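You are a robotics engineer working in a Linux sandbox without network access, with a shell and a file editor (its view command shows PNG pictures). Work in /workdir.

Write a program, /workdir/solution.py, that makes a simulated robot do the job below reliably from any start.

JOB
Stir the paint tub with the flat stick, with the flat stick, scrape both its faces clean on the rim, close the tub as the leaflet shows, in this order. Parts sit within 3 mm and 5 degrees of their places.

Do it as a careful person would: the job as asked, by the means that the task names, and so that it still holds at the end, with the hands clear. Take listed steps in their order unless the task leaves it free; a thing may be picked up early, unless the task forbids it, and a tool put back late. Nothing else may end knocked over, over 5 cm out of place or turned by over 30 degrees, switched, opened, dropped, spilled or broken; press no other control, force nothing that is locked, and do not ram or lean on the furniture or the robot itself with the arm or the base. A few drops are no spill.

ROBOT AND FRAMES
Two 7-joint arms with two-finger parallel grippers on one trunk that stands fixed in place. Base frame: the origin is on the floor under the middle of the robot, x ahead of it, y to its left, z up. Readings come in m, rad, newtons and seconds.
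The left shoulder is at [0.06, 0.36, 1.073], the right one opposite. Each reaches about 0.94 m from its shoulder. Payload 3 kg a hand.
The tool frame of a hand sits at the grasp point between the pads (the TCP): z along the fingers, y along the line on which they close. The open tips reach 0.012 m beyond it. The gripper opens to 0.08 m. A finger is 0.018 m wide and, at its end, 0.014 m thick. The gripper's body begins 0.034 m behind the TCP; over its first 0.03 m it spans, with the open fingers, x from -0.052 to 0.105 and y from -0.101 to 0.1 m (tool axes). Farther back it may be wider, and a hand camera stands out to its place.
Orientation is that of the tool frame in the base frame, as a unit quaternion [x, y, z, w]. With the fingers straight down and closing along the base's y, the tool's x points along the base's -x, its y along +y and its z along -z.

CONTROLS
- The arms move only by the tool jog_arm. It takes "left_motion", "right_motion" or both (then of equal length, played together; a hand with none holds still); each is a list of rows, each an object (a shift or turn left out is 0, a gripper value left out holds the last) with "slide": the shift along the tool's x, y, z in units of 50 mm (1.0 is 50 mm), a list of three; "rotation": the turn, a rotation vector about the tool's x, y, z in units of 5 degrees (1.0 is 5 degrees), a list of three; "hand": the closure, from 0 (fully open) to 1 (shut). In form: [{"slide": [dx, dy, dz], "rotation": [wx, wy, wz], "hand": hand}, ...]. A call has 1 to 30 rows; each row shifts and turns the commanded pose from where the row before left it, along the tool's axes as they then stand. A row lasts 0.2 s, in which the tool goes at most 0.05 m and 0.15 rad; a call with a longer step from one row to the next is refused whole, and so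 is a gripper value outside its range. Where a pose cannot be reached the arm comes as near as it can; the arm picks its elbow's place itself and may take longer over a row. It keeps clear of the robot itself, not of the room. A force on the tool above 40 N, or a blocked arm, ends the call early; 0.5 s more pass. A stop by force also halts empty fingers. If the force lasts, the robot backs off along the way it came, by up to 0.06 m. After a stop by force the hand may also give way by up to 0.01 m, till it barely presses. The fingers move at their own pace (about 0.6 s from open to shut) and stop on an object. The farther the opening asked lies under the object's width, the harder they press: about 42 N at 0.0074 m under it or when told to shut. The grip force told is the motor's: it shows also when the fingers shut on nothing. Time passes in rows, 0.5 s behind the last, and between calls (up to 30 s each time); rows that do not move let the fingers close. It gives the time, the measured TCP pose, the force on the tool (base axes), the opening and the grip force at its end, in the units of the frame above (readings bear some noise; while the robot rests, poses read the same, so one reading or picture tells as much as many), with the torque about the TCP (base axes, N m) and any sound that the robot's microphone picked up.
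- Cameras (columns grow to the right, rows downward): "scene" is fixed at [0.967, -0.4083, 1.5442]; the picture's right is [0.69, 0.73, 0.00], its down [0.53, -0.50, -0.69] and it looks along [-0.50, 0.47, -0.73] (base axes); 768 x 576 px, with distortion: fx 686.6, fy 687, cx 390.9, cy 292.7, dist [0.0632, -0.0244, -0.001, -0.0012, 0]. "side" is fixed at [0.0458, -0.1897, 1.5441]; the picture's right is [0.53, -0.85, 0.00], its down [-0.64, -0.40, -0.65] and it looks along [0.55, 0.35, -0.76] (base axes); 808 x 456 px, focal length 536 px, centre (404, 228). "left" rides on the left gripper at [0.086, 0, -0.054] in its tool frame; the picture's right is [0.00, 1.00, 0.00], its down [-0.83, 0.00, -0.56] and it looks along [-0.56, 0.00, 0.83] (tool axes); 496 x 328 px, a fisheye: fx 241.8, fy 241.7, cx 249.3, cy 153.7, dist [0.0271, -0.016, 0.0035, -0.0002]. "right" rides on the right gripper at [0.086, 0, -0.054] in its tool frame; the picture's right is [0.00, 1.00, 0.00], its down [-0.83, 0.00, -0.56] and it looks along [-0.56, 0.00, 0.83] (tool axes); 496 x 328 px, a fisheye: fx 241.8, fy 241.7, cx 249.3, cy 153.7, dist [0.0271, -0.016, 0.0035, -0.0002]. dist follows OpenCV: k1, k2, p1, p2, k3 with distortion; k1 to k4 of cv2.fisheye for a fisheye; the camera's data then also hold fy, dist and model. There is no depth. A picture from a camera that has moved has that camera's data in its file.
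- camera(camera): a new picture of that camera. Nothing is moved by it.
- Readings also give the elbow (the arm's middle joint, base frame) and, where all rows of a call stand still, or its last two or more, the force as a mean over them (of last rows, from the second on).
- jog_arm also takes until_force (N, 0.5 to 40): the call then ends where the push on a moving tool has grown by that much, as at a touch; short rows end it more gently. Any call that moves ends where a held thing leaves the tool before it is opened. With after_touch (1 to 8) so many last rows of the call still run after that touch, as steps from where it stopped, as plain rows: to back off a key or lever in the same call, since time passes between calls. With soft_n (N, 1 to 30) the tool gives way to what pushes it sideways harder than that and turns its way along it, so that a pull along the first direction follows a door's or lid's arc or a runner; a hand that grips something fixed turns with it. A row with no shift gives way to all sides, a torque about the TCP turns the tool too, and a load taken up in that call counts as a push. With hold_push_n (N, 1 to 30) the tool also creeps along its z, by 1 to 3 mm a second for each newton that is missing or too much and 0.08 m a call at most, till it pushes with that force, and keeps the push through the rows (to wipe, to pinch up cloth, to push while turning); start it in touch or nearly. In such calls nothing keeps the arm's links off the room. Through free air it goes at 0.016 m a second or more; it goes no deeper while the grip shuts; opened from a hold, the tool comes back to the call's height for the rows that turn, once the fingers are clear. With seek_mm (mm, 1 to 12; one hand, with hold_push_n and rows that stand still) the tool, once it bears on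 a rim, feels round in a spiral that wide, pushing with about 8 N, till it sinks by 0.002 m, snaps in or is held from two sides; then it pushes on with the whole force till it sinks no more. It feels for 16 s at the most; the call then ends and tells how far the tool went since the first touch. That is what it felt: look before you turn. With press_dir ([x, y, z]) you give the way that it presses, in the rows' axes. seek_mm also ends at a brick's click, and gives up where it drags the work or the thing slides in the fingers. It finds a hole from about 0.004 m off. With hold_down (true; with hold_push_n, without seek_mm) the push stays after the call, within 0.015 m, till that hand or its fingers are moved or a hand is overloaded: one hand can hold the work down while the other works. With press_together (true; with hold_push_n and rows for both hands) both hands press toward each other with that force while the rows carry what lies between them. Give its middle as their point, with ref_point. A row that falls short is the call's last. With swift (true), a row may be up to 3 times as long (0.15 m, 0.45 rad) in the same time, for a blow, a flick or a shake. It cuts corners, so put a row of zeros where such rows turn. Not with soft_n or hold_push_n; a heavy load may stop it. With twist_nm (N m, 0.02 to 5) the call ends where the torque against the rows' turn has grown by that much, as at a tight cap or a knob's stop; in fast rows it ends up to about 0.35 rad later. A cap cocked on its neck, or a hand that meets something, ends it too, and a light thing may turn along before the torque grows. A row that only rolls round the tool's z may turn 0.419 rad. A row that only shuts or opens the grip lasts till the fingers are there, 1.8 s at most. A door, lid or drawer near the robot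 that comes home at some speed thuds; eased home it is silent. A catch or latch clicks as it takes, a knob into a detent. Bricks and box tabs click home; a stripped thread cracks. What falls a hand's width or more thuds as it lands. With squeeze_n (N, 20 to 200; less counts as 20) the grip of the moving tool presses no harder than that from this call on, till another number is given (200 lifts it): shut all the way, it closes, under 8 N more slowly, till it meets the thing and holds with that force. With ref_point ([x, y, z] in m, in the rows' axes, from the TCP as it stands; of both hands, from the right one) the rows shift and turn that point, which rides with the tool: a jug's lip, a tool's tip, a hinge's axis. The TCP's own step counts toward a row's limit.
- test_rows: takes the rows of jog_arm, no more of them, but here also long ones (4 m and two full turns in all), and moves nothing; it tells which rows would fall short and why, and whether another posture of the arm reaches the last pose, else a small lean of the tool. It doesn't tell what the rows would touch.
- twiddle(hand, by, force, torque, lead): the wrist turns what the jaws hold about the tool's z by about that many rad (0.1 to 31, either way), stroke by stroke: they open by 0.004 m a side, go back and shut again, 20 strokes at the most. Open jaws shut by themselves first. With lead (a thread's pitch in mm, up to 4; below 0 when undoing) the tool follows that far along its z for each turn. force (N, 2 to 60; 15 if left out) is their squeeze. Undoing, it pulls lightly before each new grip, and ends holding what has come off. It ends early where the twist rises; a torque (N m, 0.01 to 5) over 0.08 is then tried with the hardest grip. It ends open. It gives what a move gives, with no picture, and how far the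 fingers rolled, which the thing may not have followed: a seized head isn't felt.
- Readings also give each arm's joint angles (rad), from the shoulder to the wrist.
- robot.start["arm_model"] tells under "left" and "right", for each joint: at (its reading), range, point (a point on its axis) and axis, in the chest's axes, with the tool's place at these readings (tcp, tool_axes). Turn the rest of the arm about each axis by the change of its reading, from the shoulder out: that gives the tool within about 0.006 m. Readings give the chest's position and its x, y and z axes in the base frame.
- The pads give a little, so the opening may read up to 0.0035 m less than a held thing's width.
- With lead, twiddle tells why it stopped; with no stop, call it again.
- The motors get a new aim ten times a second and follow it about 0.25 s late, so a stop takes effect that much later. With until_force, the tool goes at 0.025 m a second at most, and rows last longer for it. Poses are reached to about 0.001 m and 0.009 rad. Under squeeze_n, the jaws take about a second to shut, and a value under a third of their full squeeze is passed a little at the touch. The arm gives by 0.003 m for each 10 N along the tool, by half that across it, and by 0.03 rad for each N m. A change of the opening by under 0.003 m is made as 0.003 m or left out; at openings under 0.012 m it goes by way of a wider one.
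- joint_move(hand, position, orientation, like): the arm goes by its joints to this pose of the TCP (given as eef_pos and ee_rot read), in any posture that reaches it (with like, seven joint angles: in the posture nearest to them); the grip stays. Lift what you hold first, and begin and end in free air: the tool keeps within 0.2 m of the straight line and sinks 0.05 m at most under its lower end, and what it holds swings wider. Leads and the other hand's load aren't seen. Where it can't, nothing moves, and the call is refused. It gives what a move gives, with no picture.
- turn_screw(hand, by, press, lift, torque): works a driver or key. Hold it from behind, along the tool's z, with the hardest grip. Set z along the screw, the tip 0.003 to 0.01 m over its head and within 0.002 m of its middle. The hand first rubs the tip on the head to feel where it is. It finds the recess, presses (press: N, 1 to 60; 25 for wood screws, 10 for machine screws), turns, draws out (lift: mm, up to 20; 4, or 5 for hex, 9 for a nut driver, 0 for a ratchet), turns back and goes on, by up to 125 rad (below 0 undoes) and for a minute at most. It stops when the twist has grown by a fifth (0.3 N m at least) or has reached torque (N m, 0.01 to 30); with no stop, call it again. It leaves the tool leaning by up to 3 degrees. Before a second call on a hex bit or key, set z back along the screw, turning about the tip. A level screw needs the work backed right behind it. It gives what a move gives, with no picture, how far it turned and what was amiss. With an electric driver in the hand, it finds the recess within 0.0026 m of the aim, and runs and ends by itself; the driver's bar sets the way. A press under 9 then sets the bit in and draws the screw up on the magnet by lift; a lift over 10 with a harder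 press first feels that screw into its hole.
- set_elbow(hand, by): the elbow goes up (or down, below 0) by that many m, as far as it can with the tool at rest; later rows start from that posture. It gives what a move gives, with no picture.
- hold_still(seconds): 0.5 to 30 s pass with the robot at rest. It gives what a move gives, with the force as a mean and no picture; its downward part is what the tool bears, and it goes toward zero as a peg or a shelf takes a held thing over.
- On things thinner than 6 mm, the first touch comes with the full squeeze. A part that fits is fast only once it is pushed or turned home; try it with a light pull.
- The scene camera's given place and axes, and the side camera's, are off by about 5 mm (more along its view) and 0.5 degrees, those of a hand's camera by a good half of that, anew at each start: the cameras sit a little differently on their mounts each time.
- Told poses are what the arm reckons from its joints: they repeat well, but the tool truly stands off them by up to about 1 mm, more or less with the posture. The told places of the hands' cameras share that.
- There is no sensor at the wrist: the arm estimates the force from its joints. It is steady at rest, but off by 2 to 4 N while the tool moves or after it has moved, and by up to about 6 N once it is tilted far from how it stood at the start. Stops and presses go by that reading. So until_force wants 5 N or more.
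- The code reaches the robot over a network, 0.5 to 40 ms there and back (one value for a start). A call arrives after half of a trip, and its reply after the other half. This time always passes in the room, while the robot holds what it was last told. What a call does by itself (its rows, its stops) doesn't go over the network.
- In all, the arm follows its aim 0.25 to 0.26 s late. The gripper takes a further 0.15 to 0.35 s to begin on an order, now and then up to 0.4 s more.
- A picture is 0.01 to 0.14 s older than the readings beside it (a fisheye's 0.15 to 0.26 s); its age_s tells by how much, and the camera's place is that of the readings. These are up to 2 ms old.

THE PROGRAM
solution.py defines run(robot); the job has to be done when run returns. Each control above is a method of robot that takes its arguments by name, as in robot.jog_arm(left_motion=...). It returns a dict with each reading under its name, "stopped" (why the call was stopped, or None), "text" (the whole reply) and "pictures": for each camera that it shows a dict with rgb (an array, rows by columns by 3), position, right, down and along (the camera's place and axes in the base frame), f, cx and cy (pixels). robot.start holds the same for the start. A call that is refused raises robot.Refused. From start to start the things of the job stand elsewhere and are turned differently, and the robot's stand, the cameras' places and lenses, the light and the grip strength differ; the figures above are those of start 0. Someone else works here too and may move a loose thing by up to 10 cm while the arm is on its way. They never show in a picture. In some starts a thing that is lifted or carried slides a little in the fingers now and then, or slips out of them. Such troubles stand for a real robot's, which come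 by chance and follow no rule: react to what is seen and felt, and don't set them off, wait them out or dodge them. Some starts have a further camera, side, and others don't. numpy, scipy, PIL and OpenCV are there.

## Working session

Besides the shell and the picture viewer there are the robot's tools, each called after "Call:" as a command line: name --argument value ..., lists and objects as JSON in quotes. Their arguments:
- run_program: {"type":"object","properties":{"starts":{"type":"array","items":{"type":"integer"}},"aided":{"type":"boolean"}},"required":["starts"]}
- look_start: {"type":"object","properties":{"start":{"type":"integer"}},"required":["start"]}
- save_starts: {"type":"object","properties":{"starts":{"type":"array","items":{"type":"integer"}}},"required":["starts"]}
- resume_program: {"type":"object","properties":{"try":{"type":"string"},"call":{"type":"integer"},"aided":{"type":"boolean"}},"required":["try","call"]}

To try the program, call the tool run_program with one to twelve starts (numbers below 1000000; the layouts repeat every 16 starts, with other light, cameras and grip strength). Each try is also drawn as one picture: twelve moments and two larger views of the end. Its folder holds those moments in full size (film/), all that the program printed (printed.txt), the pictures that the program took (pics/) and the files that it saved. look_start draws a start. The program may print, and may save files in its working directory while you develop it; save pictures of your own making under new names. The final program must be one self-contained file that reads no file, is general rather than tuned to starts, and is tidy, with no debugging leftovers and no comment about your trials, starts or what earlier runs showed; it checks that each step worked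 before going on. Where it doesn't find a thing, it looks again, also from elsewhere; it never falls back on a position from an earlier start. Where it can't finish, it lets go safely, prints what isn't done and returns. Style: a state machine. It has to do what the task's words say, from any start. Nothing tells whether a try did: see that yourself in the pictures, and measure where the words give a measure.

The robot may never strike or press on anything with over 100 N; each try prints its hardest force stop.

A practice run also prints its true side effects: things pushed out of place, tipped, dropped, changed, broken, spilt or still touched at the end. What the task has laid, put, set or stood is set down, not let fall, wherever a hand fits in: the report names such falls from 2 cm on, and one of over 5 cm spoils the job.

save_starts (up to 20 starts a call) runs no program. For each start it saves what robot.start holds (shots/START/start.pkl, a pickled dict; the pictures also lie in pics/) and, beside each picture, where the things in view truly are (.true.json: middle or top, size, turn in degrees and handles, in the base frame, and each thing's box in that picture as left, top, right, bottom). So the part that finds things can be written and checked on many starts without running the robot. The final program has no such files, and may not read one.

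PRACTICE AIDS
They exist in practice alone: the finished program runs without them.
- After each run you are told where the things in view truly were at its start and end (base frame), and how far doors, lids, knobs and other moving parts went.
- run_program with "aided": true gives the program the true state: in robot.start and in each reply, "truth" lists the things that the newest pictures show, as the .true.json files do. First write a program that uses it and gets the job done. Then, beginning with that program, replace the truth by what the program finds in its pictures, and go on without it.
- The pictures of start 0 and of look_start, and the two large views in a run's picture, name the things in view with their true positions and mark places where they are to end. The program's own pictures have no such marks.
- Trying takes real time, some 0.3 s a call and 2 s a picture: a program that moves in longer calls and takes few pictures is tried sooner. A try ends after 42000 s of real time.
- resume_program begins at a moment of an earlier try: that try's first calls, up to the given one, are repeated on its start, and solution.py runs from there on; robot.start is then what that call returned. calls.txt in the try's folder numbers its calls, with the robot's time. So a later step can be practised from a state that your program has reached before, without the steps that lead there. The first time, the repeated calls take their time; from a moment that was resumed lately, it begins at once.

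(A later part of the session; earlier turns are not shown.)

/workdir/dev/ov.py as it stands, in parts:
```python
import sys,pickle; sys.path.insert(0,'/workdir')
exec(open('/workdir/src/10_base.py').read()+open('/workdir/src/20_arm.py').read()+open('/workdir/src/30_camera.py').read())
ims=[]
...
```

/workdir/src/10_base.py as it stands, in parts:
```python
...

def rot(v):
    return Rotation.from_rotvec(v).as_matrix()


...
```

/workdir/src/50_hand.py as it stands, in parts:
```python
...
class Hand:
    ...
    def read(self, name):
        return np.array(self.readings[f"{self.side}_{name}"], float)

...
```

```bash
cd /workdir && cat /tmp/a.py; echo ------; cat dev/rec.py; echo ------; cat dev/t4.py; echo -----; cat dev/aid.py; echo -----; cat dev/x10.py; echo -----; cat dev/log.py; echo ----; cat dev/sight_aided.py; echo ----; cat dev/mka.sh dev/last.sh dev/common.py
```

```text
exec(open('/workdir/dev/t4.py').read().split("if __name__")[0])
for s in map(int,sys.argv[1:]):
    R=load(s); H=views_of(R); tr=dict(R[11]['truth']); tr['purple ring']=tr['ring']; vs=[r['v'] for r in R[:12]]; hi=vs[:6]; w=World(); out=f'{s} '; t0=time.time(); cams=list(H.values())
    for n in ('tub','leaflet','stick','glass'):
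        P,sc=search(w,hi,n)
        if n=='tub': P=refine(w,hi,{n:P},{n:resting(n,0.01)},cams,(7,5,3))[n]
        w.things[n]=P; out+=f'{n[:3]} {sc:.2f} {err(n,P,tr[n])[:4]} '
    w.things.update(refine(w,vs,{'tub':w.things['tub']},{'tub':resting('tub',0.01)},cams,(8,6,4,3,2))); out+='|| '
    sc={}
    for n in ('leaflet','stick','glass','lid','purple ring','green ring','yellow ring','spout','cap','sieve'):
        w.things[n],sc[n]=search(w,vs,n)
    w.things.update(refine(w,vs,w.things,{n:resting(n) for n in w.things},cams,(3,2,2)))
    for n,P in w.things.items(): out+=f'{n[:3]} {match(w,vs,n,P[None])[0]:.2f} {err(n,P,tr[n])}|'
    print(out,ring_in_leaflet(w,vs)[:3],'%.2f'%pale_share(w,vs[1]),'%.0fs'%(time.time()-t0),flush=True)
------
exec(open('/workdir/dev/common.py').read())
def load(start,run=None):
    d=sorted(x for x in glob.glob(f'/workdir/runs/{"*" if run is None else "%03d"%run}_start{start}') if os.path.exists(x+'/rec.pkl'))[-1]; R=pickle.load(open(d+'/rec.pkl','rb'))
    for r in R: r['pic']['rgb']=cv2.imdecode(np.frombuffer(r['pic']['png'],np.uint8),1)[:,:,::-1]
    return R
def sheet(ims,labels,cols=4,scale=1.0,out='/workdir/my/m.png'):
    ims=[cv2.resize(np.ascontiguousarray(i),None,fx=scale,fy=scale,interpolation=cv2.INTER_CUBIC if scale>1 else cv2.INTER_AREA) for i in ims]
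    h=max(i.shape[0] for i in ims); w=max(i.shape[1] for i in ims); rows=(len(ims)+cols-1)//cols
    M=np.zeros((rows*h,cols*w,3),np.uint8)
    for k,(im,l) in enumerate(zip(ims,labels)):
        cv2.putText(im,str(l),(4,14),0,0.45,(0,255,0),1); M[k//cols*h:k//cols*h+im.shape[0],k%cols*w:k%cols*w+im.shape[1]]=im
    cv2.imwrite(out,M)
def show(rs,cols=4,scale=1.0): sheet([r['pic']['rgb'][:,:,::-1].copy() for r in rs],[r['tag'] for r in rs],cols,scale)
def tagged(R,*tags): return [r for r in R if r['tag'].startswith(tags)]
class FH:
    def __init__(s,side): s.side=side; s.camera_error=pose()
def views_of(R):
    H={k:FH(k) for k in('left','right')}
    for r in R:
        h=H[r['side']]; h.pose=r['tool']; h.width=r['width']; r['v']=View(r['pic'],h)
    return H
def draw(w,v,poses,k=2,centre=None,size=None,out=400,mask=False):
    if centre is None: M=np.array([[1/k,0,-.5+.5/k],[0,1/k,-.5+.5/k]]); shape=(496*k,328*k)
    else:
        u=v.project(centre); s=size/norm(centre-v.eye)*242; M=np.array([[2*s/out,0,u[0]-s],[0,2*s/out,u[1]-s]]); shape=(out,out)
    im=cv2.warpAffine(bgr(v),M,shape,flags=cv2.INTER_CUBIC|cv2.WARP_INVERSE_MAP)
    if centre is not None: im=(255*(im/max(np.percentile(im,98),1)).clip(0,1)**0.8).astype(np.uint8)
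    for n,T in poses.items():
        p,t,seen=(a[0] for a in outline(n,T[None],v.eye,size_of(n)/(10 if centre is not None else 6))); vis=w.in_sight(v,p,n)
        for q,a,b in zip((v.project(p)-M[:,2])/M[0,0],seen,vis):
            if a and np.abs(q).max()<5000: cv2.circle(im,(int(q[0]*16),int(q[1]*16)),16,(0,255,0) if b else (0,0,255),-1,cv2.LINE_AA,4)
    return im
def resting_give(name,T): return resting(name,0.01,0.3)
def calibrated(s,run=None):
    R=load(s,run); H=views_of(R); rs=tagged(R,'high','tub')[:12]; vs=[r['v'] for r in rs]
    w=World(); w.things=dict(rs[-1]['truth'])
    P={k:v for k,v in w.things.items() if k not in('tub','leaflet')}
    for _ in range(2): P=refine(w,vs,P,{k:resting_give(k,v) for k,v in P.items()},cameras=list(H.values()))
    return R,H,w,vs
def hr_map(views,T,hs,rs,side,w=None,name=None):
    M=np.zeros((len(hs),len(rs))); N=M.copy()
    for v in views:
        e=apply(inv(T),v.eye[None])[0]; a0=math.atan2(e[1],e[0])
        a=a0+side
        out=heading(a); p=rs[None,:,None,None]*out+hs[:,None,None,None]*Z; t=np.broadcast_to(np.cross(Z,out),p.shape)
        p=p@T[:3,:3].T+T[:3,3]; t=t@T[:3,:3].T
        ac,al=v.pixel_steps(p,t); g=np.linalg.norm(v.sample(v.tone,p+0.6*ac)-v.sample(v.tone,p-0.6*ac),axis=-1); ok=v.shows(p)
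        M+=(np.minimum(g,0.3)*ok).sum(-1); N+=ok.sum(-1)
    return M/np.maximum(N,1)
------
exec(open('/workdir/dev/rec.py').read())
def err(n,P,T):
    if P is None: return 'NONE'
    if n=='leaflet': return '%.0f/%.0f'%(norm((P-T)[:3,3])*1000,apart(P,T)[1]/DEG)
    a=angle(P[:3,2],T[:3,2])/DEG
    if n=='cap': a=min(a,180-a)
    d=norm(middle_of(n,P)-middle_of(n,T))*1000
    return '%.1f/%.0f'%(d,a)+('/%.0f'%(math.asin(min(1,abs(P[:3,0]@T[:3,1])))/DEG) if n=='stick' else '')+('!!!' if d>5 or a>12 else '')
if __name__=='__main__':
  for s in map(int,sys.argv[1:]):
    R=load(s); H=views_of(R); tr=dict(R[11]['truth']); tr['purple ring']=tr['ring']; hi=[r['v'] for r in tagged(R,'high')]; w=World(); out=f'{s} '; t0=time.time()
    for n in ('tub','leaflet','stick','glass','lid','purple ring','green ring','yellow ring','spout','cap','sieve'):
        t=time.time(); P,sc=search(w,hi,n)
        if n=='tub':
            for _ in range(2): P=refine(w,hi,{n:P},{n:resting(n)},list(H.values()),(6,4,3))[n]
            sc=match(w,hi,n,P[None])[0]
        out+=f'{n[:3]} {sc:.2f} {err(n,P,tr[n])} | '
        if P is not None: w.things[n]=P
    print(out,'%.0fs'%(time.time()-t0),flush=True)
-----
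np.set_printoptions(precision=4,suppress=True,linewidth=200)
NAMES={'flat stick':'stick','paint tub':'tub','purple ring':'ring','sieve':'sieve','tub lid':'lid','spout':'spout','spout cap':'cap','yellow ring':'yellow ring','green ring':'green ring','drip glass':'glass'}
def true_pose(t):
    c=np.array(t['centre']); yaw=t['yaw']*DEG; tilt=t['tilt']*DEG
    if t['name']=='flat stick':
        u=-heading(yaw)*math.cos(tilt)+Z*math.sin(tilt)
        return frame(c-0.1*u,u,-heading(yaw))
    if t['name']=='leaflet':
        R=rot(Z*yaw); return pose(np.array([c[0],c[1],TABLE])-R[:,1]*0.0965,R)
    u=heading(yaw)*math.sin(tilt)+Z*math.cos(tilt)
    return levelled(frame(c-u*t['size'][2]/2,u))
def absorb(world,rep):
    for t in rep['truth']:
        if t['name']=='leaflet':
            if t['centre'][0]<0.9: world.things['leaflet']=true_pose(t)
        elif t['name'] in NAMES: world.things[NAMES[t['name']]]=true_pose(t)
def setup(robot):
    w=World(); rd=dict(robot.start)
    if 'arm_model' not in robot.start: robot.start['arm_model']=ARM_MODEL
    L=Hand(robot,'left',w,rd); R=Hand(robot,'right',w,rd); L.other=R; R.other=L
    absorb(w,robot.start)
    return w,L,R
def st(h,tag=''):
    l=h.readings; k=h.side
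    print(tag,'t',l['time_s'],'p',h.pose[:3,3],'F',l[k+'_force'],'M',l[k+'_moment'],'w',h.width,'g',l[k+'_grasp_force'],'stop',l['stopped'], [x for x in l['text'].split('\n') if not x.startswith(('left_','right_','time_s','chest','left joints','right joints'))])
def tr(robot,*names,cam='scene'):
    rep=robot.camera(camera=cam)
    for t in rep['truth']:
        if NAMES.get(t['name']) in names: print('     TRUE',t['name'],t['centre'],t['yaw'],t['tilt'],t['foot_top_z'])
    return rep
MOUNT=frame([0.086,0,-0.054],np.array([-0.56,0,0.83]),np.array([-0.83,0,-0.56]))
def observe(h,target,dist,az,el):
    d=heading(az*DEG)*math.cos(el*DEG)+Z*math.sin(el*DEG)
    best=None
    for roll in (0,180,90,-90):
        C=frame(np.array(target)+d*dist,-d,Z)@spin(Z*roll*DEG); T=C@inv(MOUNT)
        if h.world.gap(place_balls(T,np.vstack([HAND_BALLS,finger_balls(h.opening)])))<0.015: continue
        q,room=h.follow(T[None,None])
        if room[0]>0:
            h.travel(T,q[0]); return h.look()
    print('no view',target,dist,az,el)
ARM_MODEL= {'left': {'at': [0.06929, -0.33144, 0.11711, 2.3651, 0.04259, 1.10444, 0.16109], 'range': [[-2.86234, 2.86234], [-1.72788, 1.72788], [-2.86234, 2.86234], [0.10472, 3.03687], [-2.86234, 2.86234], [-0.57596, 3.12414], [-3.64774, 2.07694]], 'point': [[0.06, 0.36, 0.0], [0.06, 0.36, 0.0], [-0.0426, 0.3671, 0.2988], [0.0341, 0.3521, 0.3255], [0.4088, 0.2877, 0.2271], [0.4088, 0.2877, 0.2271], [0.4958, 0.2736, 0.1202]], 'axis': [[0.0, 0.0, -1.0], [0.0692, 0.9976, 0.0], [0.3246, -0.0225, -0.9456], [0.1789, 0.9831, 0.038], [-0.8824, 0.1433, 0.4482], [0.1603, 0.9871, 0.0], [-0.0015, 0.0003, 1.0]], 'slides': [False, False, False, False, False, False, False], 'tcp': [0.496, 0.2736, 0.0202], 'tool_axes': [[-1.0, -0.0001, -0.0015], [-0.0001, 1.0, -0.0003],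 [0.0015, -0.0003, -1.0]]}, 'right': {'at': [0.25936, -0.05009, 0.08936, 1.9703, 0.00471, 1.22086, 0.34697], 'range': [[-2.86234, 2.86234], [-1.72788, 1.72788], [-2.86234, 2.86234], [0.10472, 3.03687], [-2.86234, 2.86234], [-0.57596, 3.12414], [-3.64774, 2.07694]], 'point': [[0.06, -0.36, 0.0], [0.06, -0.36, 0.0], [0.0447, -0.3641, 0.3156], [0.1221, -0.3359, 0.3197], [0.4879, -0.2033, 0.2657], [0.4879, -0.2033, 0.2657], [0.5707, -0.1734, 0.1588]], 'axis': [[0.0, 0.0, 1.0], [-0.2564, 0.9666, 0.0], [-0.0485, -0.0129, 0.9987], [-0.3415, 0.9399, -0.0045], [0.8836, 0.3194, -0.3424], [-0.3399, 0.9405, 0.0], [0.0003, 0.0002, -1.0]], 'slides': [False, False, False, False, False, False, False], 'tcp': [0.5707, -0.1733, 0.0588], 'tool_axes': [[-1.0, 0.0001, -0.0003], [0.0001, 1.0, 0.0002], [0.0003, 0.0002, -1.0]]}}
-----
import pickle
def run(robot):
    w=World(); rd=dict(robot.start); L=Hand(robot,'left',w,rd); R=Hand(robot,'right',w,rd); L.other=R; R.other=L
    REC=[]; tw=World(); absorb(tw,robot.start)
    def shot(hand,tag):
        rep=robot.camera(camera=hand.side); absorb(tw,rep); pic=dict(rep['pictures'][hand.side])
        pic['png']=cv2.imencode('.png',pic.pop('rgb')[:,:,::-1])[1].tobytes()
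        REC.append(dict(tag=tag,side=hand.side,pic=pic,tool=hand.pose,width=hand.width,load=None,in_hand=None,truth=dict(tw.things),time=hand.readings['time_s']))
    def obs(hand,target,eyes,tag,bias=0.0,rolls=range(0,360,30),wide=0):
        cams=np.array([frame(e,target-e,-Z+0.01*X)@spin(Z*r*DEG) for e in eyes for r in rolls])
        i=hand.go(cams@inv(hand.mount),np.repeat(np.broadcast_to(bias,len(eyes)),len(rolls))+wide*cams[:,1,0]**2)
        if i is None: print('no view',tag,eyes[0]); return
        shot(hand,tag); return i//len(rolls)
    L.park(); R.park()
    for hand,y,ty in ((L,0.13,0.10),(R,-0.12,-0.02)):
        for x,tx in ((0.38,0.43),(0.56,0.58),(0.74,0.77)):
            obs(hand,np.array([tx,ty,TABLE]),[np.array([x,y,1.18])],'high',wide=1)
    w.things.update(tw.things); c=w.things['tub'][:3,3]; az=np.arange(0,360,15)*DEG
    for hand in (R,L):
        used=[]
        for k in range(3):
            bias=sum((4*np.exp(-(np.angle(np.exp(1j*(az-u)))/1.2)**2) for u in used),0*az)
            i=obs(hand,c+0.03*Z,[c+0.16*heading(a)+0.26*Z for a in az],'tub',bias,rolls=(180,))
            if i is not None: used.append(az[i])
    pickle.dump(REC,open('rec.pkl','wb'))
-----
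import pickle as _pickle, traceback as _tb, time as _t
def _wrap(name):
    f=getattr(Job,name)
    def g(self,*a,**k):
        print('>',name,self.todo[:1],'t',self.hand.readings['time_s']); return f(self,*a,**k)
    setattr(Job,name,g)
for _n in ('survey','take_stick','stir','scrape','put_stick_back','take_part','lay_part','fit_part','recover','finish','give_up'): _wrap(_n)
_grasp=Job.grasp
def _g(self,name,take,width):
    G=self.world.things[name]@take.grasp
    print('   take',take.hand.side,'cost %.2f'%take.cost,'lean',round(math.atan2(take.grasp[2,0],-take.grasp[2,2])/DEG),'skew',round(math.asin(min(1,abs(take.grasp[2,1])))/DEG),'roll',round(math.asin(G[2,1])/DEG),'staged' if self.handy else '')
    _grasp(self,name,take,width); print('   width',self.hand.width,'grip',self.hand.read('grasp_force'))
Job.grasp=_g
_call=Hand.call
def _c(self,control,**a):
    r=_call(self,control,**a)
    extra=[x for x in r['text'].split('\n') if x and not x.startswith(('left_','right_','time_s','chest','left joints','right joints'))]
    if r['stopped'] or extra: print('      %s t %.1f'%(self.side[0],r['time_s']),self.pose[:3,3],'F',self.read('force'),'w',self.width,str(r['stopped'])[:50] if r['stopped'] else '',[e[:110] for e in extra if not (r['stopped'] and r['stopped'] in e)] or '')
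    return r
Hand.call=_c
_run=run
def run(robot):
    try: _run(robot)
    except Exception: print(_tb.format_exc())
    finally: _pickle.dump(REC,open('rec.pkl','wb'))
----
import pickle, time as _time
REC=[]
class Sight:
    def __init__(self,world,hands):
        self.world,self.hands=world,hands; self.robot=hands[0].robot; self.truth={}; self.surveyed=False
        self.note(self.robot.start)
    def note(self,rep):
        for t in rep['truth']:
            if t['name']=='leaflet':
                if t['centre'][0]<0.9: self.truth['leaflet']=true_pose(t)
            elif t['name'] in NAMES: self.truth[NAMES[t['name']]]=true_pose(t)
    def shot(self,hand,tag):
        rep=self.robot.camera(camera=hand.side); self.note(rep); pic=dict(rep['pictures'][hand.side])
        pic['png']=cv2.imencode('.png',pic.pop('rgb')[:,:,::-1])[1].tobytes()
        REC.append(dict(tag=tag,side=hand.side,pic=pic,tool=hand.pose,width=hand.width,load=hand.load,in_hand=hand.in_hand,truth=dict(self.truth),seen=[NAMES.get(t['name'],t['name']) for t in rep['truth']],time=hand.readings['time_s']))
    def observe(self,hand,target,eyes,tag,bias=0.0,rolls=range(0,360,30)):
        goals=np.array([frame(e,target-e,-Z+0.01*X)@spin(Z*r*DEG)@inv(hand.mount) for e in eyes for r in rolls])
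        i=hand.go(goals,np.repeat(np.broadcast_to(bias,len(eyes)),len(rolls)))
        if i is None: print('   no view',tag); return None
        self.shot(hand,tag); return i//len(rolls)
    def absorb(self):
        for k,v in self.truth.items():
            if k=='leaflet': self.world.leaflet=v
            elif all(h.load!=k for h in self.hands):
                old=self.world.things.get(k)
                if k in('spout','cap') and old is not None and abs(v[2,2])<0.9 and abs(old[2,2])<0.9:
                    mid=STACKS[k][-1][1]/2*Z[None]; d=apply(v,mid)[0]-apply(old,mid)[0]
                    if norm(d)<0.02:
                        u=heading(yaw_of(old))*math.sqrt(1-v[2,2]**2)+Z*v[2,2]; v=levelled(frame(apply(v,mid)[0]-u*mid[0,2],u))
                    else: print('   MOVED',k,d)
                elif old is not None and norm((v-old)[:3,3])>0.004: print('   MOVED',k,(v-old)[:3,3])
                self.world.things[k]=v
    def survey(self):
        L,R=self.hands
        for hand,eye,target in ((L,(0.42,0.10),(0.45,0.16)),(L,(0.68,0.10),(0.75,0.13)),(R,(0.66,-0.17),(0.73,-0.06)),(R,(0.42,-0.14),(0.45,-0.05))):
            self.observe(hand,np.array([*target,TABLE]),[np.array([*eye,1.17])],'high')
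        self.note(self.robot.camera(camera='scene')); self.absorb()
        if self.surveyed: return
        self.surveyed=True; c=self.world.things['tub'][:3,3]; self.world.wall=c[1]+0.58
        self.world.footholds=[T[:2,3] for T in self.world.things.values()]
        az=np.arange(0,360,15)*DEG
        for hand in (R,L):
            used=[]
            for k in range(4):
                bias=sum((4*np.exp(-(np.angle(np.exp(1j*(az-u)))/0.9)**2) for u in used),0*az)
                i=self.observe(hand,c+0.03*Z,[c+0.16*heading(a)+0.26*Z for a in az],'tub',bias,rolls=(180,))
                if i is not None: used.append(az[i])
            print('   tub views',hand.side,np.round(np.array(used)/DEG))
        self.absorb()
    def inspect(self,name):
        held=[h for h in self.hands if h.load]
        if held: self.shot(held[0],'inspect '+name); self.absorb(); return
        self.note(self.robot.camera(camera='scene')); self.absorb(); P=self.world.things[name]; az=np.arange(0,360,15)*DEG
        if name=='stick':
            c=apply(P,0.12*Z[None])[0]; used=[]
            for k in range(2):
                bias=sum((6*np.cos(az-u)**2 for u in used),0*az)
                i=self.observe(self.hands[0],c,[c+0.17*heading(a)+0.15*Z for a in az],'inspect stick',bias,rolls=(180,150,210))
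                if i is not None: used.append(az[i])
        elif name=='cap':
            c=apply(P,0.01*Z[None])[0]; hand=self.hands[int(c[1]<0.03)]
            self.observe(hand,c,[c+0.1*heading(a)+0.11*Z for a in az],'inspect cap',4*np.sin(az-yaw_of(P))**2,rolls=(180,150,210))
        self.absorb()
    def find_again(self,hand,name):
        self.shot(hand,'again '+name); old=self.world.things[name]; self.absorb()
    def check_held(self,hand):
        self.shot(hand,'held '+hand.load)
        if hand.load in REC[-1]['seen']:
            P=self.truth[hand.load]; was=hand.pose@hand.in_hand
            mid=(0.182 if hand.load=='stick' else 0.012)*Z[None]
            d=apply(P,mid)[0]-apply(was,mid)[0]; a=angle(P[:3,2],was[:3,2])
            if hand.load in('spout','cap'):
                mid=STACKS[hand.load][-1][1]/2*Z[None]; d=apply(P,mid)[0]-apply(was,mid)[0]; a=abs(angle(P[:3,2],Z)-angle(was[:3,2],Z))
                if norm(d)>0.002 or a>2*DEG: print('   HELD off',hand.load,hand.pose[:3,:3].T@d*1000,round(a/DEG,1)); hand.in_hand=inv(hand.pose)@shifted(was,d)
            elif norm(d)>0.002 or a>2*DEG:
                print('   HELD off',hand.load,hand.pose[:3,:3].T@d*1000,round(a/DEG,1))
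                hand.in_hand=inv(hand.pose)@frame(P[:3,3],P[:3,2],was[:3,1])
    def find_seat(self,hand,name): 
        self.world.things['tub']=self.truth['tub']; return seat_of(self.world,name)[:3,3]
    def check_released(self,hand,name):
        self.shot(hand,'released '+name); self.absorb(); T=self.truth[name]; print('   released',name,T[:3,3]-(self.truth['glass'][:3,3] if name=='stick' else seat_of(self.world,name)[:3,3]),round(angle(T[:3,2],Z)/DEG))
    def paint_streaky(self,hand): self.shot(hand,'paint'); return False
    def stick_wet(self,hand):
        S=hand.pose@hand.in_hand; c=apply(S,0.06*Z[None])[0]; other=hand.other
        for face in (1,-1):
            az=yaw_of(S)+face*math.pi/2+np.arange(-50,51,10)*DEG
            goals=np.array([frame(e,c-e,-Z)@spin(Z*r*DEG)@inv(other.mount) for e in [c+0.27*heading(a)+0.12*Z for a in az] for r in (180,150,210)])
            i=other.go(goals)
            if i is not None: self.shot(other,'face %d'%face)
        other.park(); return False
----
#!/bin/bash
cd /workdir; cat src/[1-5]*.py src/70*.py dev/aid.py dev/sight_aided.py src/80*.py dev/log.py "$@" > solution.py
#!/bin/bash
cut -c1-190 $(ls -d /workdir/runs/* | tail -1)/printed.txt | sed 's/ stop None//; s/M \[[^]]*\] //' | head -${1:-90}
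import sys,pickle,glob,json,os,time
for f in sorted(glob.glob('/workdir/src/[0-9]*.py')): exec(compile(open(f).read(),f,'exec'))
def start(i): return pickle.load(open(f'/workdir/shots/{i}/start.pkl','rb'))
def true(i):
    d={}
    for f in glob.glob(f'/workdir/shots/{i}/pics/*.true.json'):
        for t in json.load(open(f))['things']: d[t['name']]=t
    return d
def loadpic(f):
    j=json.load(open(f[:-4]+'.json')); j['rgb']=cv2.imread(f)[:,:,::-1]; return j
def bgr(v): return np.ascontiguousarray(np.clip(v.rgb[:,:,::-1],0,255)).astype(np.uint8)
np.set_printoptions(precision=4,suppress=True,linewidth=200)
```

```bash
cd /workdir && python - <<'E'
import re
p='src/10_base.py'; s=open(p).read()
s=s.replace('''def rot(v):
    return Rotation.from_rotvec(v).as_matrix()''','''def rot(v):
    return Rotation.from_rotvec(np.reshape(v, (-1, 3))).as_matrix().reshape(np.shape(v) + (3,))''')
open(p,'w').write(s)
E
export OMP_NUM_THREADS=1 OPENBLAS_NUM_THREADS=1
(python /tmp/a.py 32 33 34 35 36 37 38 39 > /tmp/a1.txt 2>&1 &
python /tmp/a.py 40 41 42 43 44 45 46 47 > /tmp/a2.txt 2>&1; wait); sleep 20; cat /tmp/a1.txt /tmp/a2.txt
```

```text
32 tub 0.47 2.1/ lea 0.46 2/0 sti 0.71 2.8/ gla 0.43 1.6/ || tub 0.57 0.6/0|lea 0.57 2/0|sti 0.71 1.5/0/1|gla 0.45 1.0/0|lid 0.62 1.0/0|pur 0.70 0.9/0|gre 0.69 1.0/0|yel 0.76 0.7/0|spo 0.62 0.9/1|cap 0.66 1.0/2|sie 0.61 0.8/0| pur 0.11 32s
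33 tub 0.52 0.8/ lea 0.53 3/0 sti 0.74 2.6/ gla 0.41 1.6/ || tub 0.56 0.2/0|lea 0.54 3/0|sti 0.74 1.0/0/1|gla 0.44 0.1/0|lid 0.62 0.7/0|pur 0.70 0.6/0|gre 0.72 0.6/0|yel 0.76 0.5/0|spo 0.68 0.9/1|cap 0.65 0.5/1|sie 0.62 0.3/0| pur 0.05 40s
34 tub 0.49 3.8/ lea 0.61 3/0 sti 0.66 3.8/ gla 0.55 3.8/ || tub 0.57 0.4/0|lea 0.60 2/0|sti 0.70 0.6/0/1|gla 0.54 0.2/0|lid 0.66 1.0/0|pur 0.71 0.8/0|gre 0.68 0.8/0|yel 0.78 0.8/0|spo 0.66 0.6/1|cap 0.65 1.0/2|sie 0.59 0.2/0| pur 0.01 32s
35 tub 0.47 1.3/ lea 0.60 6/0 sti 0.72 1.5/ gla 0.50 0.5/ || tub 0.54 1.3/0|lea 0.62 4/0|sti 0.76 1.5/0/0|gla 0.49 1.3/0|lid 0.65 1.1/0|pur 0.72 2.0/0|gre 0.71 0.9/0|yel 0.75 1.0/0|spo 0.65 1.5/0|cap 0.66 2.2/0|sie 0.56 1.8/0| pur 0.04 40s
36 tub 0.50 1.4/ lea 0.56 5/1 sti 0.74 5.0/ gla 0.54 2.0/ || tub 0.58 0.3/0|lea 0.63 4/0|sti 0.71 1.2/0/1|gla 0.56 1.9/0|lid 0.68 1.3/0|pur 0.72 1.3/0|gre 0.66 1.0/0|yel 0.75 1.2/0|spo 0.67 1.0/0|cap 0.66 0.8/1|sie 0.59 0.5/0| pur 0.00 33s
37 tub 0.52 2.4/ lea 0.64 4/1 sti 0.72 1.9/ gla 0.51 2.6/ || tub 0.55 0.4/0|lea 0.61 2/0|sti 0.77 1.7/0/1|gla 0.50 1.6/0|lid 0.66 1.0/0|pur 0.72 0.6/0|gre 0.72 0.5/0|yel 0.76 0.6/0|spo 0.64 1.2/1|cap 0.67 0.7/0|sie 0.57 1.1/0| pur 0.05 36s
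38 tub 0.47 3.1/ lea 0.53 9/0 sti 0.58 4.2/ gla 0.50 2.5/ || tub 0.56 0.6/0|lea 0.58 4/1|sti 0.57 2.5/0/2|gla 0.51 1.9/0|lid 0.67 0.7/0|pur 0.71 0.9/0|gre 0.71 0.7/0|yel 0.75 0.6/0|spo 0.69 1.4/0|cap 0.64 1.0/2|sie 0.57 0.4/0| pur 0.03 32s
39 tub 0.45 4.2/ lea 0.63 8/0 sti 0.69 3.7/ gla 0.48 5.6/ || tub 0.54 0.5/0|lea 0.47 3/0|sti 0.70 3.2/0/1|gla 0.51 1.2/0|lid 0.66 0.5/0|pur 0.72 1.0/0|gre 0.69 0.6/0|yel 0.75 1.0/0|spo 0.66 1.2/0|cap 0.65 1.1/0|sie 0.55 1.3/0| pur 0.00 32s
40 tub 0.52 2.0/ lea 0.64 6/0 sti 0.74 2.7/ gla 0.53 3.6/ || tub 0.56 0.4/0|lea 0.60 4/0|sti 0.72 1.4/0/1|gla 0.48 2.0/0|lid 0.66 0.8/0|pur 0.73 1.2/0|gre 0.70 1.0/0|yel 0.78 1.0/0|spo 0.62 1.0/0|cap 0.67 0.8/0|sie 0.57 1.3/0| pur 0.00 32s
41 tub 0.56 0.6/ lea 0.50 2/0 sti 0.79 3.9/ gla 0.43 2.6/ || tub 0.56 0.5/0|lea 0.59 3/0|sti 0.77 1.4/0/1|gla 0.46 0.3/0|lid 0.65 1.0/0|pur 0.74 0.9/0|gre 0.71 0.8/0|yel 0.77 0.9/0|spo 0.70 1.0/0|cap 0.70 1.0/1|sie 0.61 0.7/0| pur 0.08 40s
42 tub 0.46 1.1/ lea 0.56 3/0 sti 0.77 4.1/ gla 0.48 1.6/ || tub 0.57 0.5/0|lea 0.63 3/0|sti 0.78 0.7/0/1|gla 0.48 0.4/0|lid 0.67 1.1/0|pur 0.74 0.9/0|gre 0.71 0.9/0|yel 0.76 0.6/0|spo 0.70 1.3/0|cap 0.70 0.6/0|sie 0.54 0.7/0| pur 0.07 33s
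43 tub 0.42 5.2/ lea 0.62 4/0 sti 0.70 4.8/ gla 0.39 3.9/ || tub 0.55 0.5/0|lea 0.62 3/0|sti 0.72 2.1/0/0|gla 0.43 1.1/0|lid 0.67 0.7/0|pur 0.66 1.5/0|gre 0.69 1.1/0|yel 0.75 0.9/0|spo 0.75 3.0/14!!!|cap 0.68 0.5/1|sie 0.51 1.1/0| pur 0.08 36s
44 tub 0.56 2.7/ lea 0.56 4/0 sti 0.76 3.8/ gla 0.37 4.0/ || tub 0.57 0.6/0|lea 0.60 3/1|sti 0.78 0.7/0/1|gla 0.39 0.2/0|lid 0.65 1.3/0|pur 0.71 0.5/0|gre 0.71 1.1/0|yel 0.76 0.8/0|spo 0.67 1.1/1|cap 0.73 1.2/1|sie 0.59 0.8/0| pur 0.07 38s
45 tub 0.52 1.9/ lea 0.58 4/0 sti 0.79 3.4/ gla 0.59 2.0/ || tub 0.56 0.4/0|lea 0.64 4/0|sti 0.80 1.9/0/2|gla 0.53 1.7/0|lid 0.67 0.7/0|pur 0.70 0.5/0|gre 0.67 0.6/0|yel 0.77 0.6/0|spo 0.73 1.5/0|cap 0.71 1.4/0|sie 0.55 1.8/0| pur 0.02 34s
46 tub 0.53 1.1/ lea 0.60 5/1 sti 0.72 2.6/ gla 0.55 1.8/ || tub 0.55 0.6/0|lea 0.60 3/0|sti 0.73 1.0/0/0|gla 0.53 0.4/0|lid 0.66 0.9/0|pur 0.70 0.8/0|gre 0.71 1.0/0|yel 0.74 0.8/0|spo 0.67 1.1/0|cap 0.66 0.9/0|sie 0.61 0.2/0| pur 0.04 33s
47 tub 0.51 5.7/ lea 0.59 8/0 sti 0.71 6.1/ gla 0.55 7.7/ || tub 0.55 0.5/0|lea 0.62 3/0|sti 0.72 1.2/0/2|gla 0.53 1.5/0|lid 0.67 0.9/0|pur 0.73 0.8/0|gre 0.71 0.6/0|yel 0.77 0.6/0|spo 0.70 0.7/0|cap 0.69 0.7/0|sie 0.62 0.3/0| pur 0.06 32s
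```

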